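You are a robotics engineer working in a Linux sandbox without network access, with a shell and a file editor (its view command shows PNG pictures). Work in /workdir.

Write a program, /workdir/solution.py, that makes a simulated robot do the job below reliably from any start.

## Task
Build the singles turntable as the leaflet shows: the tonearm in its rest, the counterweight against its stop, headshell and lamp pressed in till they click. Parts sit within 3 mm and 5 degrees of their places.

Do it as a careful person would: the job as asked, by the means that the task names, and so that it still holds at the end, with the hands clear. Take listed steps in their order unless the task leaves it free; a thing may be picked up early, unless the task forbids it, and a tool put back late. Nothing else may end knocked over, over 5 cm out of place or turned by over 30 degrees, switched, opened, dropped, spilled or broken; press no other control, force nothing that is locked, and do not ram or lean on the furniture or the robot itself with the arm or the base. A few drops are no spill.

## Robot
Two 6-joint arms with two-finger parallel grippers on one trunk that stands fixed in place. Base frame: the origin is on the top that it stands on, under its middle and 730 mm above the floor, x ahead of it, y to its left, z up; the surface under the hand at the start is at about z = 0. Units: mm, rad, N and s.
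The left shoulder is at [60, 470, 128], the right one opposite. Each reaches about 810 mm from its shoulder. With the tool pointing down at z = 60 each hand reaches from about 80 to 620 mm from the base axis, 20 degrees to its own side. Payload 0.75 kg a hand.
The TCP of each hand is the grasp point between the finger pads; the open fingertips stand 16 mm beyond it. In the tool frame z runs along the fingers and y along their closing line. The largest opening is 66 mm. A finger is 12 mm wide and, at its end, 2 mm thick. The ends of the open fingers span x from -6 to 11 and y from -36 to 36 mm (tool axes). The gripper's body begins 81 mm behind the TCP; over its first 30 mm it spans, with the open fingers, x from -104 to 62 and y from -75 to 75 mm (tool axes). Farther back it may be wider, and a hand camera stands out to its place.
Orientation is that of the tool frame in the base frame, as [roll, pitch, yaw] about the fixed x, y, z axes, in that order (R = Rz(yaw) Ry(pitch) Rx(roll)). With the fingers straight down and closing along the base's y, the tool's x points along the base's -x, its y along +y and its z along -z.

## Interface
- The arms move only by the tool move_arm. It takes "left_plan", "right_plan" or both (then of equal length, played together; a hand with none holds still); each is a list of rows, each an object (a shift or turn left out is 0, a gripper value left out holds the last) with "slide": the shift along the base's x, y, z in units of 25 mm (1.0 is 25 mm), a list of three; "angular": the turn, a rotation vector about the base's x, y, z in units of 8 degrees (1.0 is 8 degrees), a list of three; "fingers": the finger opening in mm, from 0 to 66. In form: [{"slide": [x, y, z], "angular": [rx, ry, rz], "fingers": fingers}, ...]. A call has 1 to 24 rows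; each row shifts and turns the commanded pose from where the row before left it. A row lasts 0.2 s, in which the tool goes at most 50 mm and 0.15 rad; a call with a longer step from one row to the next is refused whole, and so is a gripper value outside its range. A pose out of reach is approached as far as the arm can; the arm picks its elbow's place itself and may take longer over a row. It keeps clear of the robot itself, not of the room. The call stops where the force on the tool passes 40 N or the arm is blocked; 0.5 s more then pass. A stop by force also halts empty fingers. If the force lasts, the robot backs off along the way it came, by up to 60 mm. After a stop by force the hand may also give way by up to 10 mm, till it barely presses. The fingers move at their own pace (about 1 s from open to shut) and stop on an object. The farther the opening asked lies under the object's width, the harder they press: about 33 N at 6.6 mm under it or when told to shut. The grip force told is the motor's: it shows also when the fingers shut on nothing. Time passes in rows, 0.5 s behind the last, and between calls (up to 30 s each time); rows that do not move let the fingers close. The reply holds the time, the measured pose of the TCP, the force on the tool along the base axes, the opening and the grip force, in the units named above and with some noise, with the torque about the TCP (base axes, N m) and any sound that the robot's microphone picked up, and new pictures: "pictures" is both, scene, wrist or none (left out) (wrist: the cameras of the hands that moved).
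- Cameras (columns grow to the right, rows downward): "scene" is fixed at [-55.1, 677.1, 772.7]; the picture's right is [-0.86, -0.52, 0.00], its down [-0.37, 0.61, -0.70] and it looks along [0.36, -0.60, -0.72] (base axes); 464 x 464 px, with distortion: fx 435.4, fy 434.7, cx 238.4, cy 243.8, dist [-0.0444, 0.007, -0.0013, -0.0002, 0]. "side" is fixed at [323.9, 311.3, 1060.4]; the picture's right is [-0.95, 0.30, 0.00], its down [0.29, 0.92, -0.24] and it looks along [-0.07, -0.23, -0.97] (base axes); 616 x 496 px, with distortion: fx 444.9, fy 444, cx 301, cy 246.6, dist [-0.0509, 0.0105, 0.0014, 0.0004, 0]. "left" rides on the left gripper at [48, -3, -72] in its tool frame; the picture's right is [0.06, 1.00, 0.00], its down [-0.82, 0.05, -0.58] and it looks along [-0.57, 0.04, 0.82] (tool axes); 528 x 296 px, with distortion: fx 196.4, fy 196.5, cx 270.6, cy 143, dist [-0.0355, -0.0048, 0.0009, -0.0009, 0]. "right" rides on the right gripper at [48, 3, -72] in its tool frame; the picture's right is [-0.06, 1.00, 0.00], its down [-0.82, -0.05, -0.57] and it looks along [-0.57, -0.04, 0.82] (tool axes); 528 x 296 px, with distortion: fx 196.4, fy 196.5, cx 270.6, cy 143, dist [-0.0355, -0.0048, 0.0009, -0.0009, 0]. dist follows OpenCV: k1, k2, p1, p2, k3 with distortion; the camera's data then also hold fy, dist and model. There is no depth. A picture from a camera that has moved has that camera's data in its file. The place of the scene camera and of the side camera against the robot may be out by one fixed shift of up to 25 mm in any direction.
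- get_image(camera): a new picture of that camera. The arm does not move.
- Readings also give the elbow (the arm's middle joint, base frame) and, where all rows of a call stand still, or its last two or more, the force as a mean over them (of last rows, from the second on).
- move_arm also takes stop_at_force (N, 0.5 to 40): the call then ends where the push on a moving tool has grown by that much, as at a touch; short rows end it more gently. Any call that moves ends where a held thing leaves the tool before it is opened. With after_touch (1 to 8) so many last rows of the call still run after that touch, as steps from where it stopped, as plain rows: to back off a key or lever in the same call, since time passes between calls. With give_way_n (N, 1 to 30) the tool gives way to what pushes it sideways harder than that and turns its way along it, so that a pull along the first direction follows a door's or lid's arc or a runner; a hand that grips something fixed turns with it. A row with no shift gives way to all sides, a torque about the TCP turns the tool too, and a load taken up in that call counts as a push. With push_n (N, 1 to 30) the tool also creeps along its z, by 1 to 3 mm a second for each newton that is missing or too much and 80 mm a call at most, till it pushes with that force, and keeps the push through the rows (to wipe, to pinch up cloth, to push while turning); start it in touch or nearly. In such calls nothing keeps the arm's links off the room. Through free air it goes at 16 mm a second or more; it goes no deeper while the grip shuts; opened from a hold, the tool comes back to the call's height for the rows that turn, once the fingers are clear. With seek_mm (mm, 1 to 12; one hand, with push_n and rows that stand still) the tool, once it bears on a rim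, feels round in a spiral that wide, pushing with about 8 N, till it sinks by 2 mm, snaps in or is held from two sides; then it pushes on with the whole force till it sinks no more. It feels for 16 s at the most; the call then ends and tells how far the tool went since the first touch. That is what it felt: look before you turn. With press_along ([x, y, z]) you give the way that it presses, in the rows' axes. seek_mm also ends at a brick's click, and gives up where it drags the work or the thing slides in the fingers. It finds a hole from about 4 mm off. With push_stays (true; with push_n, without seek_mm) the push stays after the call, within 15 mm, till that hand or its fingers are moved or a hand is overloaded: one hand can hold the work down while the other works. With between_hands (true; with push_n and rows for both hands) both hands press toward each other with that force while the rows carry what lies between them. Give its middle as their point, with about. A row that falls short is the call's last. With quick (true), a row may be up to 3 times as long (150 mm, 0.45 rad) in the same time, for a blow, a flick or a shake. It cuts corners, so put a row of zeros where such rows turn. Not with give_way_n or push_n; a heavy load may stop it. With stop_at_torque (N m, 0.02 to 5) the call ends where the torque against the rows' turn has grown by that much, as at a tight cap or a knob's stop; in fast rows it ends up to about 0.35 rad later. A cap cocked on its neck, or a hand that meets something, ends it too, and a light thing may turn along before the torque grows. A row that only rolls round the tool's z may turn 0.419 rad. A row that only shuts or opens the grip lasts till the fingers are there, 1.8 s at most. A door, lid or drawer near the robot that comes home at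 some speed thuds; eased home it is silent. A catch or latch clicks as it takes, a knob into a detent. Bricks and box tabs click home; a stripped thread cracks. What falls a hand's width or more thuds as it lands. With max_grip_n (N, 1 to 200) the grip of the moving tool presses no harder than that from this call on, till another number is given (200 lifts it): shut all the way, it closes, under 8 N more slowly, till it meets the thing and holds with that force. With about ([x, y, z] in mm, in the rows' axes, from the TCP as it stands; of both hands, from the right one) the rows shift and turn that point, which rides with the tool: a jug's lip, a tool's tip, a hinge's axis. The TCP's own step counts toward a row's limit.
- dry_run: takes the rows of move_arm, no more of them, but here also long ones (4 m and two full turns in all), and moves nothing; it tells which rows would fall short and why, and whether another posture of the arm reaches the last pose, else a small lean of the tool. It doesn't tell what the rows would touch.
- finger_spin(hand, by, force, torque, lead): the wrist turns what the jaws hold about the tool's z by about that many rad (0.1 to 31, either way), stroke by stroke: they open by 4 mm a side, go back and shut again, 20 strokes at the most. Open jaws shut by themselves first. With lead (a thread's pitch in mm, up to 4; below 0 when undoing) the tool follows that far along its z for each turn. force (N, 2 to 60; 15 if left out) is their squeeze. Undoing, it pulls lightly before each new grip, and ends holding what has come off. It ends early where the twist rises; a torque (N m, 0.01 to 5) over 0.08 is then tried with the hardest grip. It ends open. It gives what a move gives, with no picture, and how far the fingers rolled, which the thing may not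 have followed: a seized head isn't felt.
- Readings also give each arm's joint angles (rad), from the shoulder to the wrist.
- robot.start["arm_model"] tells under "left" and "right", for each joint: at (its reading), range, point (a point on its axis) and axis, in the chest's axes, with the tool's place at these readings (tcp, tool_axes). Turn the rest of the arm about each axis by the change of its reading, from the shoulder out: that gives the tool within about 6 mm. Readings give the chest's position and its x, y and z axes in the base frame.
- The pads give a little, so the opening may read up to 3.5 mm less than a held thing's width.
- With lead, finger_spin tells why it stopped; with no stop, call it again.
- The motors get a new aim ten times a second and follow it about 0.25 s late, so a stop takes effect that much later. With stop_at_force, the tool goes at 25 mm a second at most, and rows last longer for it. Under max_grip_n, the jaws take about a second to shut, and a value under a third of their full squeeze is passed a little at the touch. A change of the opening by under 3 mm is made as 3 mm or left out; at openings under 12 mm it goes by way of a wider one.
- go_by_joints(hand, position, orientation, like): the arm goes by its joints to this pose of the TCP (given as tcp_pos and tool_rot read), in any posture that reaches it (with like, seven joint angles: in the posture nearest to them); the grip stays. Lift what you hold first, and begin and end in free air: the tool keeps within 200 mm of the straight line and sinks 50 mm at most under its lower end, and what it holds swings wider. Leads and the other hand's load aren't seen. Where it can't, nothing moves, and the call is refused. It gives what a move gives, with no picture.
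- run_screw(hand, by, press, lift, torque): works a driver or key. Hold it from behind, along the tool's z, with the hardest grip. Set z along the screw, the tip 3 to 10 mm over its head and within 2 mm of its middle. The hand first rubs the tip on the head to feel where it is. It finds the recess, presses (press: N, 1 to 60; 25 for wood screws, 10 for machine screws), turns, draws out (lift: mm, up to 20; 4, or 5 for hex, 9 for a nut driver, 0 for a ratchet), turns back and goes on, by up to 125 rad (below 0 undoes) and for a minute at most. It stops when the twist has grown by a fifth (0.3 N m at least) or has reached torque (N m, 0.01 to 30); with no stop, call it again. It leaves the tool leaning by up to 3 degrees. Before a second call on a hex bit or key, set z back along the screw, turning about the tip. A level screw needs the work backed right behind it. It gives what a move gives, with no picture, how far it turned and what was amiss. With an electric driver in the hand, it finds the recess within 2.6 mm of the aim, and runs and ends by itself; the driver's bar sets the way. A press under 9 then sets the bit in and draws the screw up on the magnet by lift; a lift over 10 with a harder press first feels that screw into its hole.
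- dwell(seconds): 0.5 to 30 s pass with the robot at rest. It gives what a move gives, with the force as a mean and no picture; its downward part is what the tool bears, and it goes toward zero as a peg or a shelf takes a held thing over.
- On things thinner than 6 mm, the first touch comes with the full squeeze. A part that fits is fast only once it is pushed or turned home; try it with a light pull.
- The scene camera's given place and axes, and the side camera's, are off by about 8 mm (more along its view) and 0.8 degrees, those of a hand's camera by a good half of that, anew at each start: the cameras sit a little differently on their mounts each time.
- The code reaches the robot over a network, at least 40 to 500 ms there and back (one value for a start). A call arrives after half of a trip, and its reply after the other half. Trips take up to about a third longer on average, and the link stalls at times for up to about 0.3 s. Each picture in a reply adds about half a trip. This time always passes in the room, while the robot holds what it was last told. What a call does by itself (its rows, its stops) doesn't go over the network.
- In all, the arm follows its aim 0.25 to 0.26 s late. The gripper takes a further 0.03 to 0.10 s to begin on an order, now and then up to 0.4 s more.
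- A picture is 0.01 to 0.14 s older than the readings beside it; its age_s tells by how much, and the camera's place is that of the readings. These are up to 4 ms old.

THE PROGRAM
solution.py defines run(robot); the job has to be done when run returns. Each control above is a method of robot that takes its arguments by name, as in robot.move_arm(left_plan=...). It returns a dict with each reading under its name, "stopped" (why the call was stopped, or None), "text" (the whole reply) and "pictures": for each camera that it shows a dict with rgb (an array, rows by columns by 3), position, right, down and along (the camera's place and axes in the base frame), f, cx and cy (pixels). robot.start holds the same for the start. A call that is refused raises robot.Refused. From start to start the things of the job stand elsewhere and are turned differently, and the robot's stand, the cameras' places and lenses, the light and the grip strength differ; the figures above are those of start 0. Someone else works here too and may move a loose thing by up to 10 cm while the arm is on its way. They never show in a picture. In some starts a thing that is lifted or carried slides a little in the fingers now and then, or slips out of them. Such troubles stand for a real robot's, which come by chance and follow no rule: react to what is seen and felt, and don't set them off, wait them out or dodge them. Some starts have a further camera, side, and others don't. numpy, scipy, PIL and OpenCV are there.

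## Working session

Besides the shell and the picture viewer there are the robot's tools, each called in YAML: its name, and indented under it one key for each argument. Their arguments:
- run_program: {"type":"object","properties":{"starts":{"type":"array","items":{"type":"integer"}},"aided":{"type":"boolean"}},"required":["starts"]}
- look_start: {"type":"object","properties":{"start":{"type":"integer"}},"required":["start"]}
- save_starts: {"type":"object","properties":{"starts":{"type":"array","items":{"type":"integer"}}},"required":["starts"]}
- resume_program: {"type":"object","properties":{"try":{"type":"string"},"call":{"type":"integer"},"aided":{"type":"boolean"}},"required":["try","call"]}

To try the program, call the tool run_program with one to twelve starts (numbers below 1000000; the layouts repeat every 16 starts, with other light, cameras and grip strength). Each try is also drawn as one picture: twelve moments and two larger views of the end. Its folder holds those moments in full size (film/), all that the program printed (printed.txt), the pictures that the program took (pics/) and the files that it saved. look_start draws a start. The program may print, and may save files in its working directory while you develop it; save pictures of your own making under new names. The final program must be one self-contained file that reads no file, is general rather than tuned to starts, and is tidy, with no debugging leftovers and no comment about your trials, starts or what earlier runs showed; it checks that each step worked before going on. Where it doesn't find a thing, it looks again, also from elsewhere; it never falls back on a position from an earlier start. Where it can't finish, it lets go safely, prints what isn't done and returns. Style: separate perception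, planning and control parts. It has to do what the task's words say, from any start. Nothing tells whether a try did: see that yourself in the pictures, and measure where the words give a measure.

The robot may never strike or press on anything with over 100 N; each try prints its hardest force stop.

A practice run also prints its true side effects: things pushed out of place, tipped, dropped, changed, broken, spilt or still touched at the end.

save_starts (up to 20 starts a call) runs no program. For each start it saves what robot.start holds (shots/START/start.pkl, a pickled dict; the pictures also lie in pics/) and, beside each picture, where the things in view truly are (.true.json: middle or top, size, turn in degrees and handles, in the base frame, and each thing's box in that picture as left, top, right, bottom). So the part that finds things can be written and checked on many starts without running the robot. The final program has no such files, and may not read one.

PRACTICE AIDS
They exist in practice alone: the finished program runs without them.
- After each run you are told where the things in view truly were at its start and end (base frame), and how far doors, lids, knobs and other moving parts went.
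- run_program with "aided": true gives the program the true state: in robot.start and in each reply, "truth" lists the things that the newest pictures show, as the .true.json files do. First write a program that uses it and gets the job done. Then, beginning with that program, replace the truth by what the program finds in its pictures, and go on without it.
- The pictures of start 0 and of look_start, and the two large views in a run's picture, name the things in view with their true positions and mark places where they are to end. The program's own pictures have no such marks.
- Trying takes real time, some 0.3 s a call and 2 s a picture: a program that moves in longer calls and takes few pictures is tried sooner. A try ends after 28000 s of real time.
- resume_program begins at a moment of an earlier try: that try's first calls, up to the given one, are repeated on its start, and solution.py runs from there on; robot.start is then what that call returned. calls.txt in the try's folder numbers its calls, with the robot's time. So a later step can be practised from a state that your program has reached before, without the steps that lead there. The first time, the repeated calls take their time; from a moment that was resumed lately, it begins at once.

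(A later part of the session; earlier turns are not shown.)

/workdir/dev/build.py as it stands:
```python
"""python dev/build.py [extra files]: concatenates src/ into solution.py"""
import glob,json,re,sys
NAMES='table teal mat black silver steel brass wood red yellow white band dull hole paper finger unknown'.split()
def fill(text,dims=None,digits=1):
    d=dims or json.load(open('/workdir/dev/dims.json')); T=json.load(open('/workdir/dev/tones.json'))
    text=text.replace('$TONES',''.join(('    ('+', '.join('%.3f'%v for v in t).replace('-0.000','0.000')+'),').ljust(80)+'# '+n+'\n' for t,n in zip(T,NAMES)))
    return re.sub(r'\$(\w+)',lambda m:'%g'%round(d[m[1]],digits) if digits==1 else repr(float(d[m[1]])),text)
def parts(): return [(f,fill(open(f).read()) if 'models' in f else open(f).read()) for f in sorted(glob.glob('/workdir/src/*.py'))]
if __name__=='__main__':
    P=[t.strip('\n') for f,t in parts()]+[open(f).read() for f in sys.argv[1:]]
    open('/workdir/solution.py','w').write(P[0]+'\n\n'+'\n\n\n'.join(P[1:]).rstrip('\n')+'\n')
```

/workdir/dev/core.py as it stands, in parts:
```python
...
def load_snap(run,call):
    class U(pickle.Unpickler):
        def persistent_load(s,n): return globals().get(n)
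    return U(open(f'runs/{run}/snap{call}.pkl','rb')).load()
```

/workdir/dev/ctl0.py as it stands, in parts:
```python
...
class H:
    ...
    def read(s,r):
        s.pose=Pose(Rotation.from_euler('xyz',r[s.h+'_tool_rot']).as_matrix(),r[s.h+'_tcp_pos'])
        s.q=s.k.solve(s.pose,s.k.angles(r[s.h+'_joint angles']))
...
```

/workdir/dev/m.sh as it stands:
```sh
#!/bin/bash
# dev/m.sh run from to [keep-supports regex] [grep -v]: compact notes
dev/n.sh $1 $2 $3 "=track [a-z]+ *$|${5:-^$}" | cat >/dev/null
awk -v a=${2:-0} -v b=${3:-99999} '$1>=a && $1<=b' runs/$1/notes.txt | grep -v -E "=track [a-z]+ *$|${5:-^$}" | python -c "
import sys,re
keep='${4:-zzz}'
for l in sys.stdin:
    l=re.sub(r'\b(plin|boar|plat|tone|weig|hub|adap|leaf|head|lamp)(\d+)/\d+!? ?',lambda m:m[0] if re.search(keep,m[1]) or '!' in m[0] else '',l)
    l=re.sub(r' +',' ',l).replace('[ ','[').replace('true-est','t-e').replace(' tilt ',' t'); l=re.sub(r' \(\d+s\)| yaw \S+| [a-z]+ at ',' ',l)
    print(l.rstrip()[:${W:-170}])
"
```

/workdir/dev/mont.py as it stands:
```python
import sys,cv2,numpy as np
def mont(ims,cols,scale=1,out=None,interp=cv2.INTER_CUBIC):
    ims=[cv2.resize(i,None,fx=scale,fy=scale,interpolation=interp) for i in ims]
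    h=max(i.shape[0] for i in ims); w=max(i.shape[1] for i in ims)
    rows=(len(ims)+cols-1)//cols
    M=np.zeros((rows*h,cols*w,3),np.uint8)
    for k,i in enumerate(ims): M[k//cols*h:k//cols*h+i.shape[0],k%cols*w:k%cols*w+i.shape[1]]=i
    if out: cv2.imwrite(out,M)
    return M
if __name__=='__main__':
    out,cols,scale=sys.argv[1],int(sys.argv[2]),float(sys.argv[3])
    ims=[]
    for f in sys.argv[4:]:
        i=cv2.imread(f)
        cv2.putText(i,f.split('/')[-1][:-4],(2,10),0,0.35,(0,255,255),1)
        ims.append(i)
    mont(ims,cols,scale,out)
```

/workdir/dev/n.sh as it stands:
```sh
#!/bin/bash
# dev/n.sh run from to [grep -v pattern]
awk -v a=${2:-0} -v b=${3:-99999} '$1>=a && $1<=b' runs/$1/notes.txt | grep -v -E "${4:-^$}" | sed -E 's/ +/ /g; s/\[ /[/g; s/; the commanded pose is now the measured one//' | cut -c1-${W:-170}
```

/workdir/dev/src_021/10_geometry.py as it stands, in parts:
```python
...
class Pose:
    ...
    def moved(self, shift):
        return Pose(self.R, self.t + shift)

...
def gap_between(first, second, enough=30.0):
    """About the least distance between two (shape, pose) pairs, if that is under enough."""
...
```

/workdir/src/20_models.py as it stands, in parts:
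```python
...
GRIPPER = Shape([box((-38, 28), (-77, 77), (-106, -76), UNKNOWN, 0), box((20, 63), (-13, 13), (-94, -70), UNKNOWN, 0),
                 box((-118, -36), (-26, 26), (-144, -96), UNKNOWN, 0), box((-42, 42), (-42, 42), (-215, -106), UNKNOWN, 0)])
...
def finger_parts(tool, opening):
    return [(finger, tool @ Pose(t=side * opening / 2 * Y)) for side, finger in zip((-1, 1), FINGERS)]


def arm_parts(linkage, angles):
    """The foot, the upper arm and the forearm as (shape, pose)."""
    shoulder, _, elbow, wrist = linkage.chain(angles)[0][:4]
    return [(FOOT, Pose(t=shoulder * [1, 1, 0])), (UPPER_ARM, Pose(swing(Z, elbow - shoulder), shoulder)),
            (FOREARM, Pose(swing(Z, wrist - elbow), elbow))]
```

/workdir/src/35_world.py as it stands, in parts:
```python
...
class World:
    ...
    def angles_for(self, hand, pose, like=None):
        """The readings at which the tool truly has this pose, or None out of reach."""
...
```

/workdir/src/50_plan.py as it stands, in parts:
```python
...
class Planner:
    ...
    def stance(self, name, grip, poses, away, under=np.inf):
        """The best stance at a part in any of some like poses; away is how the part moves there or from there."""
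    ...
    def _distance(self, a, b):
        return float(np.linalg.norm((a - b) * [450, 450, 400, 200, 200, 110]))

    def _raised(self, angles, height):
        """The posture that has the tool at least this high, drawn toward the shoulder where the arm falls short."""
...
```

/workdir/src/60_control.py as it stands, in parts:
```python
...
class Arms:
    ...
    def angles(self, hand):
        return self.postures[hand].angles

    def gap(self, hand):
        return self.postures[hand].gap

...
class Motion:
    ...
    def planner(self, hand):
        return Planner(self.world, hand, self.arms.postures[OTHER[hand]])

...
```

run_program:
  starts: [0,1,2,3,5,6,8,9,10,11,12,14]
  aided: true

```text
start 0: the program ran to its end; ended at 893 s after 333 calls; force stops 0; side effects: none; picture: runs/022_start0/film.png
truly, at the start (base frame, mm): spoked platter middle [340.0, 432.0, 12.0], turned 85.0 degrees; spindle hub middle [498.0, -244.0, 39.0], turned -92.0 degrees; tonearm middle [376.0, -308.0, 45.0], turned -78.0 degrees; centre adapter middle [159.0, -10.0, 8.0], turned 97.0 degrees; counterweight middle [413.0, -229.0, 32.0], turned -78.0 degrees; headshell middle [274.0, -259.0, 35.0], turned -78.0 degrees; stylus lamp middle [320.0, -232.0, 24.0], turned 74.0 degrees; turntable plinth middle [325.0, 100.0, 54.0], turned -90.0 degrees; parts board middle [343.0, -238.0, 31.0], turned -78.0 degrees; turntable leaflet middle [599.0, 159.0, 133.0], turned -96.0 degrees
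truly, at the end (base frame, mm): spoked platter middle [329.0, 139.0, 66.0], turned 44.0 degrees; spindle hub middle [329.0, 139.0, 61.0], turned -41.0 degrees; tonearm middle [356.0, -6.0, 91.0], turned -91.0 degrees; centre adapter middle [329.0, 139.0, 86.0], turned 96.0 degrees; counterweight middle [426.0, -7.0, 101.0], turned 89.0 degrees; headshell middle [252.0, -4.0, 97.0], turned -91.0 degrees; stylus lamp middle [227.0, 65.0, 71.0], turned -72.0 degrees; parts board middle [343.0, -238.0, 31.0], turned -78.0 degrees; turntable plinth middle [324.0, 99.0, 54.0], turned -90.0 degrees
Trouble: the adapter is no longer where it was.
Trouble: the weight has not gone onto its seat.
The turntable is built.

start 1: the program ran to its end; ended at 816 s after 342 calls; force stops 0; side effects: none; picture: runs/022_start1/film.png
truly, at the start (base frame, mm): spoked platter middle [294.0, 387.0, 12.0], turned -83.0 degrees; spindle hub middle [89.0, -98.0, 39.0], turned 179.0 degrees; tonearm middle [243.0, -280.0, 45.0], turned -90.0 degrees; centre adapter middle [237.0, -346.0, 8.0], turned -163.0 degrees; counterweight middle [295.0, -211.0, 32.0], turned -90.0 degrees; headshell middle [154.0, -210.0, 35.0], turned -90.0 degrees; stylus lamp middle [206.0, -124.0, 24.0], turned -90.0 degrees; turntable plinth middle [225.0, 100.0, 54.0], turned -90.0 degrees; parts board middle [225.0, -205.0, 31.0], turned -90.0 degrees; turntable leaflet middle [537.0, 23.0, 133.0], turned -83.0 degrees
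truly, at the end (base frame, mm): spoked platter middle [230.0, 141.0, 66.0], turned -150.0 degrees; spindle hub middle [230.0, 140.0, 61.0], turned -105.0 degrees; tonearm middle [257.0, -5.0, 91.0], turned -90.0 degrees; centre adapter middle [230.0, 140.0, 86.0], turned 153.0 degrees; counterweight middle [326.0, -5.0, 101.0], turned -90.0 degrees; headshell middle [153.0, -4.0, 97.0], turned -90.0 degrees; stylus lamp middle [128.0, 65.0, 71.0], turned -64.0 degrees; parts board middle [225.0, -205.0, 31.0], turned -90.0 degrees; turntable plinth middle [225.0, 100.0, 54.0], turned -90.0 degrees
Trouble: the weight does not seem to sit right.
The turntable is built.

start 2: the program ran to its end; ended at 1758 s after 677 calls; force stops 0; side effects: none; picture: runs/022_start2/film.png
truly, at the start (base frame, mm): spoked platter middle [155.0, 270.0, 12.0], turned -92.0 degrees; spindle hub middle [442.0, -92.0, 39.0], turned 60.0 degrees; tonearm middle [324.0, -465.0, 45.0], turned -84.0 degrees; centre adapter middle [319.0, -230.0, 8.0], turned -167.0 degrees; counterweight middle [369.0, -391.0, 32.0], turned -84.0 degrees; headshell middle [228.0, -405.0, 35.0], turned -84.0 degrees; stylus lamp middle [268.0, -314.0, 23.0], turned -73.0 degrees; parts board middle [299.0, -393.0, 31.0], turned -84.0 degrees; turntable plinth middle [275.0, -50.0, 54.0], turned -90.0 degrees
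truly, at the end (base frame, mm): spoked platter middle [280.0, -10.0, 66.0], turned -45.0 degrees; spindle hub middle [280.0, -10.0, 61.0], turned 74.0 degrees; tonearm middle [307.0, -155.0, 91.0], turned -90.0 degrees; centre adapter middle [280.0, -10.0, 86.0], turned 45.0 degrees; counterweight middle [377.0, -155.0, 101.0], turned -90.0 degrees; headshell middle [203.0, -154.0, 97.0], turned -90.0 degrees; stylus lamp middle [178.0, -85.0, 71.0], turned -175.0 degrees; parts board middle [299.0, -394.0, 31.0], turned -84.0 degrees
Trouble: no clear way for the arm.
Trouble: the lamp does not seem to sit right.
Trouble: the lamp is nowhere to be seen.
Trouble: the lamp is nowhere to be seen.
Trouble: the lamp is nowhere to be seen.
Not done: lamp.

start 3: the program ran to its end; ended at 918 s after 343 calls; force stops 0; side effects: none; picture: runs/022_start3/film.png
truly, at the start (base frame, mm): spoked platter middle [247.0, 395.0, 12.0], turned -104.0 degrees; spindle hub middle [495.0, 38.0, 39.0], turned -77.0 degrees; tonearm middle [333.0, -307.0, 45.0], turned -86.0 degrees; centre adapter middle [482.0, -122.0, 8.0], turned -91.0 degrees; counterweight middle [381.0, -234.0, 32.0], turned -86.0 degrees; headshell middle [240.0, -243.0, 35.0], turned -86.0 degrees; stylus lamp middle [270.0, -79.0, 8.0], turned -171.0 degrees; turntable plinth middle [325.0, 100.0, 54.0], turned -90.0 degrees; parts board middle [311.0, -233.0, 31.0], turned -86.0 degrees; turntable leaflet middle [664.0, 54.0, 133.0], turned -92.0 degrees
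truly, at the end (base frame, mm): spoked platter middle [330.0, 140.0, 66.0], turned -89.0 degrees; spindle hub middle [330.0, 140.0, 61.0], turned -94.0 degrees; tonearm middle [358.0, -5.0, 91.0], turned -90.0 degrees; centre adapter middle [330.0, 140.0, 86.0], turned -74.0 degrees; counterweight middle [426.0, -5.0, 101.0], turned 89.0 degrees; headshell middle [253.0, -4.0, 97.0], turned -90.0 degrees; stylus lamp middle [228.0, 65.0, 71.0], turned -44.0 degrees; parts board middle [311.0, -233.0, 31.0], turned -86.0 degrees; turntable plinth middle [325.0, 100.0, 54.0], turned -90.0 degrees
Trouble: the tonearm has not gone onto its seat.
The turntable is built.

start 5: the program ran to its end; ended at 1392 s after 530 calls; force stops 0; side effects: none; picture: runs/022_start5/film.png
truly, at the start (base frame, mm): spoked platter middle [289.0, 458.0, 12.0], turned -6.0 degrees; spindle hub middle [164.0, -204.0, 39.0], turned -75.0 degrees; tonearm middle [428.0, -312.0, 45.0], turned -79.0 degrees; centre adapter middle [282.0, -331.0, 18.0], turned -10.0 degrees; counterweight middle [466.0, -234.0, 32.0], turned -79.0 degrees; headshell middle [327.0, -259.0, 35.0], turned -79.0 degrees; stylus lamp middle [352.0, -196.0, 24.0], turned 23.0 degrees; turntable plinth middle [325.0, 100.0, 54.0], turned -90.0 degrees; parts board middle [397.0, -241.0, 31.0], turned -79.0 degrees; turntable leaflet middle [605.0, 133.0, 133.0], turned -95.0 degrees
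truly, at the end (base frame, mm): spoked platter middle [329.0, 139.0, 66.0], turned -61.0 degrees; spindle hub middle [329.0, 139.0, 61.0], turned 43.0 degrees; tonearm middle [355.0, -6.0, 91.0], turned -91.0 degrees; centre adapter middle [329.0, 140.0, 86.0], turned -135.0 degrees; counterweight middle [425.0, -7.0, 101.0], turned -91.0 degrees; headshell middle [251.0, -4.0, 97.0], turned -91.0 degrees; stylus lamp middle [227.0, 65.0, 71.0], turned 150.0 degrees; parts board middle [397.0, -241.0, 31.0], turned -79.0 degrees; turntable plinth middle [324.0, 99.0, 54.0], turned -90.0 degrees
Trouble: the weight does not seem to sit right.
Trouble: the weight has not gone onto its seat.
The turntable is built.

start 6: the program ran to its end; ended at 850 s after 321 calls; force stops 0; side effects: none; picture: runs/022_start6/film.png
truly, at the start (base frame, mm): spoked platter middle [212.0, 316.0, 12.0], turned 175.0 degrees; spindle hub middle [330.0, -145.0, 39.0], turned 84.0 degrees; tonearm middle [190.0, -322.0, 45.0], turned -97.0 degrees; centre adapter middle [440.0, -221.0, 8.0], turned 130.0 degrees; counterweight middle [250.0, -259.0, 32.0], turned -97.0 degrees; headshell middle [110.0, -242.0, 35.0], turned -97.0 degrees; stylus lamp middle [140.0, -150.0, 24.0], turned -22.0 degrees; turntable plinth middle [275.0, 50.0, 54.0], turned -90.0 degrees; parts board middle [182.0, -245.0, 31.0], turned -97.0 degrees; turntable leaflet middle [573.0, 126.0, 133.0], turned -95.0 degrees
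truly, at the end (base frame, mm): spoked platter middle [280.0, 89.0, 66.0], turned 120.0 degrees; spindle hub middle [280.0, 90.0, 61.0], turned 95.0 degrees; tonearm middle [307.0, -55.0, 91.0], turned -90.0 degrees; centre adapter middle [280.0, 90.0, 86.0], turned 164.0 degrees; counterweight middle [376.0, -55.0, 101.0], turned -90.0 degrees; headshell middle [203.0, -54.0, 97.0], turned -90.0 degrees; stylus lamp middle [178.0, 15.0, 71.0], turned -65.0 degrees; parts board middle [182.0, -246.0, 31.0], turned -97.0 degrees
The turntable is built.

start 8: the program did not end by itself; ended at 47 s after 24 calls; force stops 0; side effects: none; picture: runs/022_start8/film.png
truly, at the start (base frame, mm): spoked platter middle [348.0, 411.0, 12.0], turned -10.0 degrees; spindle hub middle [168.0, -198.0, 39.0], turned -64.0 degrees; tonearm middle [410.0, -333.0, 45.0], turned -92.0 degrees; centre adapter middle [170.0, -12.0, 8.0], turned 4.0 degrees; counterweight middle [465.0, -266.0, 32.0], turned -92.0 degrees; headshell middle [323.0, -260.0, 35.0], turned -92.0 degrees; stylus lamp middle [361.0, -207.0, 24.0], turned -69.0 degrees; turntable plinth middle [325.0, 50.0, 54.0], turned -90.0 degrees; parts board middle [395.0, -258.0, 31.0], turned -92.0 degrees; turntable leaflet middle [655.0, -49.0, 133.0], turned -86.0 degrees
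truly, at the end (base frame, mm): spoked platter middle [348.0, 411.0, 12.0], turned -10.0 degrees; spindle hub middle [168.0, -198.0, 39.0], turned -64.0 degrees; tonearm middle [410.0, -333.0, 45.0], turned -92.0 degrees; centre adapter middle [170.0, -12.0, 8.0], turned 4.0 degrees; counterweight middle [465.0, -266.0, 32.0], turned -92.0 degrees; headshell middle [323.0, -260.0, 35.0], turned -92.0 degrees; stylus lamp middle [361.0, -207.0, 24.0], turned -69.0 degrees; turntable plinth middle [325.0, 50.0, 54.0], turned -90.0 degrees; parts board middle [395.0, -258.0, 31.0], turned -92.0 degrees; turntable leaflet middle [655.0, -49.0, 133.0], turned -86.0 degrees

start 9: the program did not end by itself; ended at 45 s after 25 calls; force stops 0; side effects: none; picture: runs/022_start9/film.png
truly, at the start (base frame, mm): spoked platter middle [238.0, 302.0, 12.0], turned 58.0 degrees; spindle hub middle [402.0, -424.0, 39.0], turned -104.0 degrees; tonearm middle [278.0, -386.0, 45.0], turned -106.0 degrees; centre adapter middle [418.0, -308.0, 17.0], turned -22.0 degrees; counterweight middle [347.0, -334.0, 32.0], turned -106.0 degrees; headshell middle [211.0, -295.0, 35.0], turned -106.0 degrees; stylus lamp middle [311.0, -168.0, 7.0], turned -47.0 degrees; turntable plinth middle [275.0, 0.0, 54.0], turned -90.0 degrees; parts board middle [281.0, -309.0, 31.0], turned -106.0 degrees; turntable leaflet middle [585.0, 59.0, 133.0], turned -92.0 degrees
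truly, at the end (base frame, mm): spoked platter middle [238.0, 302.0, 12.0], turned 58.0 degrees; spindle hub middle [402.0, -424.0, 39.0], turned -104.0 degrees; tonearm middle [278.0, -386.0, 45.0], turned -106.0 degrees; centre adapter middle [418.0, -308.0, 17.0], turned -22.0 degrees; counterweight middle [347.0, -334.0, 32.0], turned -106.0 degrees; headshell middle [211.0, -295.0, 35.0], turned -106.0 degrees; stylus lamp middle [311.0, -168.0, 7.0], turned -47.0 degrees; turntable plinth middle [275.0, 0.0, 54.0], turned -90.0 degrees; parts board middle [281.0, -309.0, 31.0], turned -106.0 degrees; turntable leaflet middle [585.0, 59.0, 133.0], turned -92.0 degrees

start 10: the program ran to its end; ended at 311 s after 99 calls; force stops 0; side effects: sd adapter is still touched; picture: runs/022_start10/film.png
truly, at the start (base frame, mm): spoked platter middle [330.0, 376.0, 12.0], turned 8.0 degrees; spindle hub middle [364.0, -175.0, 36.0], turned -68.0 degrees; tonearm middle [267.0, -314.0, 45.0], turned -90.0 degrees; centre adapter middle [69.0, -117.0, 8.0], turned -46.0 degrees; counterweight middle [319.0, -245.0, 32.0], turned -90.0 degrees; headshell middle [177.0, -244.0, 35.0], turned -90.0 degrees; stylus lamp middle [214.0, -169.0, 23.0], turned -11.0 degrees; turntable plinth middle [225.0, 100.0, 54.0], turned -90.0 degrees; turntable leaflet middle [557.0, 130.0, 133.0], turned -87.0 degrees; parts board middle [249.0, -239.0, 31.0], turned -90.0 degrees
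truly, at the end (base frame, mm): spoked platter middle [230.0, 141.0, 66.0], turned -60.0 degrees; spindle hub middle [230.0, 140.0, 61.0], turned -161.0 degrees; tonearm middle [267.0, -314.0, 45.0], turned -90.0 degrees; centre adapter middle [65.0, -116.0, 52.0], turned -46.0 degrees; counterweight middle [319.0, -245.0, 32.0], turned -90.0 degrees; headshell middle [177.0, -244.0, 35.0], turned -90.0 degrees; stylus lamp middle [214.0, -169.0, 23.0], turned -11.0 degrees; parts board middle [249.0, -239.0, 31.0], turned -90.0 degrees; turntable plinth middle [225.0, 100.0, 54.0], turned -90.0 degrees
Trouble: no clear way for the arm.
Trouble: no clear way for the arm.
Trouble: no clear way for the arm.
Trouble: no clear way for the arm.
Trouble: no clear way for the arm.
Trouble: no clear way for the arm.
Trouble: no clear way for the arm.
Trouble: no clear way for the arm.
Trouble: no clear way for the arm.
Trouble: no clear way for the arm.
Trouble: no clear way for the arm.
Trouble: no clear way for the arm.
Trouble: no clear way for the arm.
Trouble: no clear way for the arm.
Trouble: no clear way for the arm.
Trouble: no clear way for the arm.
Trouble: no clear way for the arm.
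Trouble: no clear way for the arm.
Not done: adapter, tonearm, weight, headshell, lamp.

start 11: the program ran to its end; ended at 788 s after 300 calls; force stops 0; side effects: none; picture: runs/022_start11/film.png
truly, at the start (base frame, mm): spoked platter middle [290.0, 367.0, 12.0], turned 145.0 degrees; spindle hub middle [59.0, -223.0, 39.0], turned 5.0 degrees; tonearm middle [286.0, -391.0, 45.0], turned -81.0 degrees; centre adapter middle [394.0, -120.0, 8.0], turned 165.0 degrees; counterweight middle [328.0, -315.0, 32.0], turned -81.0 degrees; headshell middle [188.0, -335.0, 35.0], turned -81.0 degrees; stylus lamp middle [274.0, -193.0, 7.0], turned 98.0 degrees; turntable plinth middle [225.0, 0.0, 54.0], turned -90.0 degrees; parts board middle [258.0, -319.0, 31.0], turned -81.0 degrees; turntable leaflet middle [555.0, -81.0, 133.0], turned -92.0 degrees
truly, at the end (base frame, mm): spoked platter middle [230.0, 41.0, 66.0], turned 120.0 degrees; spindle hub middle [230.0, 40.0, 61.0], turned -10.0 degrees; tonearm middle [258.0, -105.0, 91.0], turned -90.0 degrees; centre adapter middle [231.0, 40.0, 86.0], turned -121.0 degrees; counterweight middle [326.0, -105.0, 101.0], turned -90.0 degrees; headshell middle [154.0, -104.0, 97.0], turned -90.0 degrees; stylus lamp middle [128.0, -35.0, 71.0], turned -49.0 degrees; parts board middle [258.0, -319.0, 31.0], turned -81.0 degrees
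The turntable is built.

start 12: the program ran to its end; ended at 749 s after 319 calls; force stops 0; side effects: none; picture: runs/022_start12/film.png
truly, at the start (base frame, mm): spoked platter middle [355.0, 379.0, 12.0], turned -16.0 degrees; spindle hub middle [403.0, -351.0, 39.0], turned 94.0 degrees; tonearm middle [386.0, -263.0, 45.0], turned -85.0 degrees; centre adapter middle [207.0, -106.0, 8.0], turned -178.0 degrees; counterweight middle [432.0, -190.0, 32.0], turned -85.0 degrees; headshell middle [291.0, -202.0, 35.0], turned -85.0 degrees; stylus lamp middle [330.0, -124.0, 23.0], turned -34.0 degrees; turntable plinth middle [325.0, 100.0, 54.0], turned -90.0 degrees; parts board middle [362.0, -190.0, 31.0], turned -85.0 degrees; turntable leaflet middle [609.0, 170.0, 133.0], turned -93.0 degrees
truly, at the end (base frame, mm): spoked platter middle [330.0, 141.0, 66.0], turned -60.0 degrees; spindle hub middle [330.0, 140.0, 61.0], turned -131.0 degrees; tonearm middle [358.0, -5.0, 91.0], turned -90.0 degrees; centre adapter middle [329.0, 140.0, 86.0], turned -178.0 degrees; counterweight middle [426.0, -5.0, 101.0], turned 90.0 degrees; headshell middle [253.0, -4.0, 97.0], turned -90.0 degrees; stylus lamp middle [228.0, 65.0, 71.0], turned -57.0 degrees; parts board middle [362.0, -190.0, 31.0], turned -85.0 degrees; turntable plinth middle [325.0, 100.0, 54.0], turned -90.0 degrees
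Trouble: the fingers have not got hold of the lamp.
The turntable is built.

start 14: the program ran to its end; ended at 957 s after 372 calls; force stops 0; side effects: none; picture: runs/022_start14/film.png
truly, at the start (base frame, mm): spoked platter middle [339.0, 394.0, 12.0], turned -47.0 degrees; spindle hub middle [510.0, -81.0, 25.0], turned 108.0 degrees; tonearm middle [428.0, -276.0, 45.0], turned -70.0 degrees; centre adapter middle [401.0, -343.0, 8.0], turned 102.0 degrees; counterweight middle [454.0, -193.0, 32.0], turned -70.0 degrees; headshell middle [321.0, -240.0, 35.0], turned -70.0 degrees; stylus lamp middle [358.0, -125.0, 24.0], turned -46.0 degrees; turntable plinth middle [325.0, 100.0, 54.0], turned -90.0 degrees; parts board middle [386.0, -211.0, 31.0], turned -70.0 degrees; turntable leaflet middle [670.0, 112.0, 133.0], turned -89.0 degrees
truly, at the end (base frame, mm): spoked platter middle [329.0, 138.0, 66.0], turned -46.0 degrees; spindle hub middle [329.0, 138.0, 61.0], turned -125.0 degrees; tonearm middle [353.0, -8.0, 91.0], turned -91.0 degrees; centre adapter middle [329.0, 138.0, 86.0], turned -144.0 degrees; counterweight middle [421.0, -9.0, 101.0], turned 89.0 degrees; headshell middle [249.0, -6.0, 97.0], turned -91.0 degrees; stylus lamp middle [225.0, 65.0, 71.0], turned 148.0 degrees; parts board middle [386.0, -211.0, 31.0], turned -70.0 degrees; turntable plinth middle [323.0, 98.0, 54.0], turned -91.0 degrees
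Trouble: the adapter has slipped out of the fingers.
The turntable is built.
```

```bash
cd /workdir; ls runs/022_start8 runs/022_start9; cat runs/022_start8/printed.txt | tail; tail -5 runs/022_start8/calls.txt; cat runs/022_start9/printed.txt | tail;  tail -5 runs/022_start9/calls.txt; free -m; for s in 0 1 2 3 5 6 10 11 12 14; do tail -1 runs/022_start$s/notes.txt; done; du -sh runs; df -h /workdir | tail -1
```

```text
runs/022_start8:
calls.txt
film
film.png
pics
printed.txt
solution.py

runs/022_start9:
calls.txt
film
film.png
pics
printed.txt
solution.py
20 42.0 s move_arm
21 43.7 s move_arm
22 43.9 s get_image
23 46.6 s move_arm
24 46.8 s get_image
21 41.2 s move_arm
22 42.7 s move_arm
23 42.8 s get_image
24 45.2 s move_arm
25 45.3 s get_image
               total        used        free      shared  buff/cache   available
Mem:            3984         417        2617          13        1180        3567
Swap:              0           0           0
 333 END 1390s
 342 END 1335s
 677 END 2015s
 343 END 1433s
 530 END 1716s
 321 END 1340s
  99 END 729s
 300 END 1260s
 319 END 1273s
 372 END 1544s
7.4G	runs
/dev/vda        252G  9.5G   72G  12% /
```

```bash
cd /workdir && cat src/10_geometry.py src/15_linkage.py
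```

```text
# ======================================================================================
# Geometry
# ======================================================================================

X, Y, Z = np.eye(3)


def unit(v):
    v = np.asarray(v, float)
    return v / np.maximum(np.linalg.norm(v, axis=-1, keepdims=True), 1e-12)


def skew(v):
    return np.array([[0, -v[2], v[1]], [v[2], 0, -v[0]], [-v[1], v[0], 0]], float)


def rot(vector):
    """The rotation matrix of a rotation vector."""
    return cv2.Rodrigues(np.asarray(vector, float))[0]


def rotvec(matrix):
    return Rotation.from_matrix(matrix).as_rotvec()


def turn(axis, degrees):
    return rot(unit(axis) * np.radians(degrees))


def degrees_between(a, b):
    return float(np.degrees(np.arccos(np.clip(unit(a) @ unit(b), -1, 1))))


def swing(a, b):
    """The least rotation that takes direction a to direction b."""
    a, b = unit(a), unit(b)
    axis = np.cross(a, b)
    if np.linalg.norm(axis) < 1e-9:
        axis = np.cross(a, X if abs(a[0]) < 0.9 else Y)
    return turn(axis, degrees_between(a, b))


def bearing(v):
    """The compass direction of a vector, in degrees from x toward y."""
    return float(np.degrees(np.arctan2(v[1], v[0])))


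def heading(degrees):
    return turn(Z, degrees) @ X


def scatter(count, dimensions):
    """Evenly scattered points in the unit cube."""
    return qmc.Halton(dimensions, scramble=False).random(count + 1)[1:]


def directions(count):
    """Unit vectors spread evenly over the sphere."""
    z = 1 - (2 * np.arange(count) + 1) / count
    angles = np.arange(count) * np.pi * (3 - np.sqrt(5))
    return np.c_[np.sqrt(1 - z * z) * np.cos(angles), np.sqrt(1 - z * z) * np.sin(angles), z]


class Pose:
    """A rigid placement: rotation R, then shift t."""

    def __init__(self, R=None, t=(0, 0, 0)):
        self.R = np.eye(3) if R is None else np.asarray(R, float)
        self.t = np.array(t, float)

    def __matmul__(self, other):
        return Pose(self.R @ other.R, self.R @ other.t + self.t)

    def __call__(self, points):
        return np.asarray(points, float) @ self.R.T + self.t

    @property
    def inv(self):
        return Pose(self.R.T, -self.R.T @ self.t)

    def moved(self, shift):
        return Pose(self.R, self.t + shift)

    def nudged(self, step):
        """Shifted by step[:3] and turned by step[3:] about its own origin, both in the outer axes."""
        return Pose(rot(step[3:]) @ self.R, self.t + step[:3])

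    def step_to(self, other):
        return np.r_[other.t - self.t, rotvec(other.R @ self.R.T)]

    def toward(self, other, share):
        return self.nudged(self.step_to(other) * share)


class Cone:
    """A frustum from point a (radius ra) to point b (radius rb), solid or with a bore."""

    def __init__(self, a, b, ra, rb, material, trust=1.0, bore=0.0):
        self.a = np.array(a, float)
        self.length = float(np.linalg.norm(np.subtract(b, a)))
        self.axes = swing(Z, np.subtract(b, a))
        self.ra, self.rb, self.bore, self.material, self.trust = ra, rb, bore, material, trust
        self.slope = (rb - ra) / self.length
        self.centre = (self.a + b) / 2
        self.reach = float(np.hypot(self.length / 2, max(ra, rb)))

    def placed(self, pose):
        return Cone(pose(self.a), pose(2 * self.centre - self.a), self.ra, self.rb, self.material, self.trust, self.bore)

    def at(self, keys):
        """Surface points for rows of (angle, share of the length, whether in the bore)."""
        radius = np.where(keys[:, 2] > 0, self.bore, self.ra + (self.rb - self.ra) * keys[:, 1])
        local = np.c_[radius * np.cos(keys[:, 0]), radius * np.sin(keys[:, 0]), self.length * keys[:, 1]]
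        return local @ self.axes.T + self.a

    def outline(self, eye, spacing):
        """Keys and tangents of points along the rims and the two silhouette lines."""
        eye = (eye - self.a) @ self.axes
        keys, tangents = [], []
        for end, inner, radius in ((0, 0, self.ra), (1, 0, self.rb), (0, 1, self.bore), (1, 1, self.bore)):
            if radius > 0 and (end or self.length > 0.3):
                angles = np.linspace(0, 2 * np.pi, max(8, int(2 * np.pi * radius / spacing)), endpoint=False)
                keys.append(np.c_[angles, np.tile([end, inner], (len(angles), 1))])
                tangents.append(np.c_[-np.sin(angles), np.cos(angles), 0 * angles])
        cosine = (self.ra + self.slope * eye[2]) / max(np.hypot(eye[0], eye[1]), 1e-6)
        if abs(cosine) < 1 and self.length > 2:
            count = max(1, int(self.length / spacing))
            shares = (np.arange(count) + 0.5) / count
            for sign in (-1, 1):
                angle = np.arctan2(eye[1], eye[0]) + sign * np.arccos(cosine)
                keys.append(np.c_[np.full(count, angle), shares, 0 * shares])
                tangents.append(np.tile([self.slope * np.cos(angle), self.slope * np.sin(angle), 1], (count, 1)))
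        return np.vstack(keys), unit(np.vstack(tangents)) @ self.axes.T

    def hit(self, eye, rays):
        """The distance along each ray to the solid (inf for a miss) and the normal there."""
        o, d = (eye - self.a) @ self.axes, rays @ self.axes
        upper = o[2] > self.length / 2
        with np.errstate(all="ignore"):
            side = self._wall(o, d, self.ra, self.slope, -1)
            inner = self._wall(o, d, self.bore, 0, 1) if self.bore else np.inf
            cap = (self.length * upper - o[2]) / d[:, 2]
            radius = np.hypot(o[0] + cap * d[:, 0], o[1] + cap * d[:, 1])
            cap = np.where((radius >= self.bore) & (radius <= (self.rb if upper else self.ra)) & (cap > 0), cap, np.inf)
        distance = np.minimum(np.minimum(side, inner), cap)
        p = o + d * np.where(np.isfinite(distance), distance, 0)[:, None]
        normal = unit(np.c_[p[:, :2], -self.slope * np.hypot(p[:, 0], p[:, 1])])
        normal[inner < side] *= -1
        normal[cap == distance] = Z if upper else -Z
        return distance, normal @ self.axes.T

    def _wall(self, o, d, radius, slope, sign):
        r = radius + slope * o[2]
        a = d[:, 0] ** 2 + d[:, 1] ** 2 - (slope * d[:, 2]) ** 2
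        b = o[0] * d[:, 0] + o[1] * d[:, 1] - r * slope * d[:, 2]
        distance = (sign * np.sqrt(b * b - a * (o[0] ** 2 + o[1] ** 2 - r * r)) - b) / a
        height = o[2] + distance * d[:, 2]
        return np.where((height >= 0) & (height <= self.length) & (distance > 0), distance, np.inf)

    def distance(self, points):
        """About how far the points lie outside the solid."""
        p = (points - self.a) @ self.axes
        along = np.abs(p[:, 2] - self.length / 2) - self.length / 2
        radius = np.hypot(p[:, 0], p[:, 1])
        across = radius - (self.ra + self.slope * np.clip(p[:, 2], 0, self.length))
        if self.bore:
            across = np.maximum(across, self.bore - radius)
        return np.hypot(np.maximum(along, 0), np.maximum(across, 0)) + np.minimum(np.maximum(along, across), 0)

    def lowest(self, up):
        """The least value of point . up over the solid."""
        along = up @ self.axes[:, 2]
        across = np.sqrt(max(0.0, 1 - along ** 2))
        return self.a @ up + min(-self.ra * across, self.length * along - self.rb * across)


class Hull:
    """A convex solid given by its corners."""

    def __init__(self, corners, material, trust=1.0):
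        self.corners, self.material, self.trust = np.array(corners, float), material, trust
        hull = ConvexHull(self.corners)
        self.planes = np.unique(np.round(hull.equations, 6), axis=0)
        self.edges = sorted({tuple(sorted(np.delete(face, k)))
                             for face, plane, others in zip(hull.simplices, hull.equations, hull.neighbors)
                             for k in range(3) if plane[:3] @ hull.equations[others[k], :3] < 0.97})
        self.centre = self.corners.mean(0)
        self.reach = float(np.linalg.norm(self.corners - self.centre, axis=1).max())

    def placed(self, pose):
        return Hull(pose(self.corners), self.material, self.trust)

    def at(self, keys):
        """Edge points for rows of (corner, corner, share of the way)."""
        a, b = self.corners[keys[:, 0].astype(int)], self.corners[keys[:, 1].astype(int)]
        return a + (b - a) * keys[:, 2:]

    def outline(self, eye, spacing):
        keys, tangents = [], []
        for i, j in self.edges:
            edge = self.corners[j] - self.corners[i]
            count = max(1, int(np.linalg.norm(edge) / spacing))
            keys.append(np.c_[np.full(count, i), np.full(count, j), (np.arange(count) + 0.5) / count])
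            tangents.append(np.tile(unit(edge), (count, 1)))
        return np.vstack(keys), np.vstack(tangents)

    def hit(self, eye, rays):
        slant = rays @ self.planes[:, :3].T
        slant[slant == 0] = 1e-12
        crossing = -(self.planes[:, :3] @ eye + self.planes[:, 3]) / slant
        entries = np.where(slant < 0, crossing, -np.inf)
        enter, leave = entries.max(1), np.where(slant > 0, crossing, np.inf).min(1)
        return np.where((enter <= leave) & (enter > 0), enter, np.inf), self.planes[entries.argmax(1), :3]

    def distance(self, points):
        return (points @ self.planes[:, :3].T + self.planes[:, 3]).max(1)

    def lowest(self, up):
        return float((self.corners @ up).min())


def rod(axis, through, start, end, radius, material, trust=1.0, end_radius=None, bore=0.0):
    """A cylinder (or frustum) along an axis through a point."""
    through = np.asarray(through, float)
    return Cone(through + axis * start, through + axis * end, radius,
                radius if end_radius is None else end_radius, material, trust, bore)


def box(xs, ys, zs, material, trust=1.0):
    return Hull(list(itertools.product(xs, ys, zs)), material, trust)


class Shape:
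    """A rigid thing made of solids. A round one is the same at every turn about its z axis."""

    SIDES = directions(80)

    def __init__(self, solids, is_round=False):
        self.solids, self.is_round = solids, is_round
        self.low = np.array([self.lowest(axis) for axis in np.eye(3)])
        self.high = -np.array([self.lowest(-axis) for axis in np.eye(3)])
        self.centre = (self.low + self.high) / 2
        self.reach = max(-self.lowest(-side) - side @ self.centre for side in self.SIDES)

    def lowest(self, up):
        return min(solid.lowest(up) for solid in self.solids)

    def distance(self, points):
        return np.min([solid.distance(points) for solid in self.solids], 0)

    @cached_property
    def surface(self):
        """Rows of point, normal, material and area, spread over the outside."""
        rows = []
        for solid in self.solids:
            spacing = np.clip(solid.reach / 6, 2.2, 11)
            skin = spacing / 5
            low = np.array([solid.lowest(axis) for axis in np.eye(3)]) - skin
            size = np.array([-solid.lowest(-axis) for axis in np.eye(3)]) + skin - low
            points = low + size * scatter(int(size.prod() / (skin * spacing ** 2)), 3)
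            distance = solid.distance(points)
            points, distance = (v[(distance > 0) & (distance < skin)] for v in (points, distance))
            normals = unit(np.stack([solid.distance(points + 0.01 * axis) - distance for axis in np.eye(3)], 1))
            points = points - normals * distance[:, None]
            outside = self.distance(points + 0.04 * normals) > 0.02
            rows.append(np.c_[points, normals, np.tile([solid.material, spacing ** 2], (len(points), 1))][outside])
        return np.vstack(rows)

    @cached_property
    def points(self):
        """Points on the faces and edges, to test for collisions."""
        edges = [solid.at(solid.outline(solid.centre, np.clip(solid.reach / 6, 3, 8))[0]) for solid in self.solids]
        return np.vstack(edges + [self.surface[::3, :3]])

    @cached_property
    def spots(self):
        """Some surface rows of equal area, and from which of the SIDES each can be seen."""
        surface = self.surface[~np.isin(self.surface[:, 6], NONDESCRIPT)]
        area = np.cumsum(surface[:, 7])
        count = int(np.clip(6 * self.reach, 160, 420))
        spots = surface[np.searchsorted(area, (np.arange(count) + 0.5) / count * area[-1])]
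        spots[:, 7] = area[-1] / count
        seen = []
        for side in self.SIDES:
            eye = self.centre + 3000 * side
            sight = spots[:, :3] + 0.3 * spots[:, 3:6] - eye
            depth = np.min([solid.hit(eye, unit(sight))[0] for solid in self.solids], 0)
            seen.append((depth > np.linalg.norm(sight, axis=1) - 1) | (spots[:, 3:6] @ side < 0.05))
        return spots, np.array(seen)


def gap_between(first, second, enough=30.0):
    """About the least distance between two (shape, pose) pairs, if that is under enough."""
    least = enough
    apart = np.linalg.norm(first[1](first[0].centre) - second[1](second[0].centre))
    if apart < first[0].reach + second[0].reach + enough:
        for (shape, pose), (other, other_pose) in ((first, second), (second, first)):
            points = (pose.inv @ other_pose)(other.points)
            points = points[np.all((points > shape.low - least) & (points < shape.high + least), 1)]
            if len(points):
                least = min(least, shape.distance(points).min())
    return float(least)


def height_over_table(shape, pose):
    return pose.t[2] + shape.lowest(pose.R[2])
class Linkage:
    """The nominal kinematics of one arm. Its six angles follow the right arm's signs on both sides."""

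    JOINTS = [0, 1, 3, 4, 5, 6]

    def __init__(self, model, chest):
        points, axes = np.array(model["point"]), np.array(model["axis"])
        side = np.sign(axes[0][2])
        self.signs = np.array([side, 1, 1, side, 1, side])
        self.base = chest @ Pose(t=points[1])
        upper = points[3] - points[1]
        self.lengths = [np.linalg.norm(v) for v in (upper, points[5] - points[3], model["tcp"] - points[5])]
        self.crank = np.arctan2(upper @ np.cross(axes[1], Z), upper[2]) - model["at"][1]
        self.limits = np.array(model["range"])[self.JOINTS]

    def angles(self, reading):
        return np.array(reading)[self.JOINTS] * self.signs

    def chain(self, q):
        """The point and the axis of each joint, and the tool's pose."""
        swivel = self.base.R @ rot(Z * q[0])
        fore = swivel @ rot(Y * (q[1] + q[2]))
        rolled = fore @ rot(Z * q[3])
        tool = rolled @ rot(Y * q[4]) @ rot(Z * q[5])
        shoulder = self.base.t
        elbow = shoulder + self.lengths[0] * (swivel @ rot(Y * (q[1] + self.crank)))[:, 2]
        wrist = elbow + self.lengths[1] * fore[:, 2]
        points = np.array([shoulder, shoulder, elbow, wrist, wrist, wrist])
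        axes = np.array([swivel[:, 2], swivel[:, 1], swivel[:, 1], fore[:, 2], rolled[:, 1], tool[:, 2]])
        return points, axes, Pose(tool, wrist + self.lengths[2] * tool[:, 2])

    def pose(self, q):
        return self.chain(q)[2]

    def jacobian(self, q):
        points, axes, tool = self.chain(q)
        return np.vstack([np.cross(axes, tool.t - points).T, axes.T])

    def solve(self, pose, like=None):
        """The angles that give a pose (nearest to like, else with the wrist bent down), or None out of reach."""
        upper, fore, hand = self.lengths
        pose = self.base.inv @ pose
        x, y, z = pose.t - hand * pose.R[:, 2]
        span = np.sqrt(x * x + y * y + z * z)
        cosine = (span ** 2 - upper ** 2 - fore ** 2) / (2 * upper * fore)
        if abs(cosine) >= 1:
            return None
        bend = np.arccos(cosine)
        lean = np.arctan2(np.hypot(x, y), z) - np.arctan2(fore * np.sin(bend), upper + fore * cosine)
        swivel = np.arctan2(y, x)
        w = (rot(Z * swivel) @ rot(Y * (lean + bend))).T @ pose.R
        q = np.array([swivel, lean - self.crank, bend + self.crank, np.arctan2(w[1, 2], w[0, 2]),
                      np.arccos(np.clip(w[2, 2], -1, 1)), np.arctan2(w[2, 1], -w[2, 0])])
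        if like is None:
            return q
        options = [q, q * [1, 1, 1, 1, -1, 1] + [0, 0, 0, np.pi, 0, np.pi]]
        options = [like + (option - like + np.pi) % (2 * np.pi) - np.pi for option in options]
        return min(options, key=lambda option: np.abs(option - like).sum())

    def room(self, q):
        """How far the posture keeps from the joints' limits and from a straight elbow or wrist."""
        if q is None:
            return -1.0
        points = self.chain(q)[0]
        return float(min((q - self.limits[:, 0]).min(), (self.limits[:, 1] - q).min(), q[4] - 0.15,
                         q[2] - self.crank - 0.2, (np.hypot(*(points[3] - points[0])[:2]) - 70) / 200))
```

```bash
cd /workdir && for s in 0 1 2 3 5 10 12 14; do echo == $s; grep -n -E "UNABLE|CRASH|REFUSED" runs/022_start$s/notes.txt | cut -c1-150 | head -8; done; W=200 dev/m.sh 022_start10 85 100 adap | head -30
```

```text
== 0
92:  92    UNABLE grasp adapter : the adapter is no longer where it was
199: 199   UNABLE insert weight : the weight has not gone onto its seat
== 1
184: 178   UNABLE release weight : the weight does not seem to sit right
== 2
277: 267   UNABLE poke lamp : no clear way for the arm
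313: 301  UNABLE fit lamp : the lamp does not seem to sit right
399: 430   UNABLE locate lamp : the lamp is nowhere to be seen
483: 555   UNABLE locate lamp : the lamp is nowhere to be seen
567: 676   UNABLE locate lamp : the lamp is nowhere to be seen
== 3
147: 148   UNABLE insert tonearm : the tonearm has not gone onto its seat
== 5
243: 269  UNABLE fit weight : the weight does not seem to sit right
296: 307   UNABLE insert weight : the weight has not gone onto its seat
== 10
99:  99   UNABLE present adapter : no clear way for the arm
103:  99   UNABLE locate plinth : no clear way for the arm
107:  99   UNABLE locate plinth : no clear way for the arm
110:  99  UNABLE put_down adapter : no clear way for the arm
113:  99   UNABLE locate plinth : no clear way for the arm
117:  99   UNABLE locate plinth : no clear way for the arm
121:  99   UNABLE locate plinth : no clear way for the arm
124:  99  UNABLE put_down adapter : no clear way for the arm
== 12
238: 235    UNABLE grasp lamp : the fingers have not got hold of the lamp
== 14
112: 125   UNABLE hand_over adapter : the adapter has slipped out of the fingers
 85 =look right
 87 =look right
 87 =sight adapter [m423 s0.62/123 o2.5] [m423 s0.62/123 o2.5] [m423 s0.62/122 o2.5]
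 87 =locate adapter [73.1 -119.7 7.3] t0.1 t-e [-4.1 2.7 0.7] t0
 87 =sits adapter False aside 305.0 short -84.4 t0.8 [73.1 -119.7 7.3] t0.1 t-e [-4.1 2.7 0.7] t0
 87 take adapter
 87 =choose_grip adapter <left w37 d13 lean10 op55 c3.4> 54s
 87 grasp adapter
 93 =look left adap73/59
 95 =look left adap67/78
 96 =home_in left 1.13
 97 =grasp adapter [0.4 0. 18.2] gap 35.4
 99 =look left adap69/104 | held [1.6 0. 17.2] ax [9.2 -0.1 -56.6] gap 35.4 | [69.7 -118.7 53.6] t1.1 t-e [-4.7 2.7 -1.6] t0
 99 =take adapter [69.7 -118.7 53.6] t1.1 t-e [-4.7 2.7 -1.6] t0
 99 =make_ready adapter <left w37 d13 lean9 op55 c3.0>
 99 present adapter
 99 UNABLE present adapter : no clear way for the arm
 99 =withdraw adapter aside 306.3 short -37.9 t0.6
 99 fit adapter
 99 locate plinth
 99 UNABLE locate plinth : no clear way for the arm
 99 =withdraw adapter aside 306.3 short -37.9 t0.6
 99 fit adapter
 99 locate plinth
 99 UNABLE locate plinth : no clear way for the arm
 99 =withdraw adapter aside 306.3 short -37.9 t0.6
 99 put_down adapter
 99 UNABLE put_down adapter : no clear way for the arm
 99 fit adapter
 99 locate plinth
```

```bash
cd /workdir && export OMP_NUM_THREADS=1 OPENBLAS_NUM_THREADS=1 && ls runs/022_start10/*.pkl && cat > dev/r1.py <<'E'
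exec(open('/workdir/dev/core.py').read())
st,extra=load_snap(sys.argv[1],int(sys.argv[2])); W=st['world']; A=st['arms']; M=st['motion']
hand=extra[1][1].hand; name=extra[1][0]; stance=extra[1][1]
P=M.planner(hand); start=A.angles(hand)
goal=W.angles_for(hand,stance.tool.moved(38*Z))
print(start,goal,A.gap(hand))
def who(angles,op):
    tool=W.tool(hand,angles); foot,upper,fore=arm_parts(P.linkage,angles)
    near=dict(P.things); near.update({f'robot{i}':r for i,r in enumerate(P.robot)}); near['foot']=foot
    mov={'f0':(finger_parts(tool,op)[0],0),'f1':(finger_parts(tool,op)[1],0),'grip':((GRIPPER,tool),5),'fore':(fore,10)}
    for s,h in P.load: mov['load']=((s,tool@h),0)
    return min((round(gap_between(p,t,40)-m,1),a,b) for a,(p,m) in mov.items() for b,t in near.items())
for height in (0,110,180,290):
    stops=[start,P._raised(start,height),P._raised(goal,height),goal]
    way=np.vstack([np.linspace(a,b,2+int(P._distance(a,b)/20)) for a,b in zip(stops,stops[1:])])
    print(height,[who(a,A.gap(hand)) for a in way[::2]])
E
python dev/r1.py 022_start10 99
```

```text
runs/022_start10/rec.pkl
runs/022_start10/snap24.pkl
runs/022_start10/snap37.pkl
runs/022_start10/snap51.pkl
runs/022_start10/snap67.pkl
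runs/022_start10/snap82.pkl
runs/022_start10/snap99.pklTraceback (most recent call last):
  File "/workdir/dev/r1.py", line 3, in <module>
    hand=extra[1][1].hand; name=extra[1][0]; stance=extra[1][1]
         ~~~~~~~~^^^
IndexError: tuple index out of range
```

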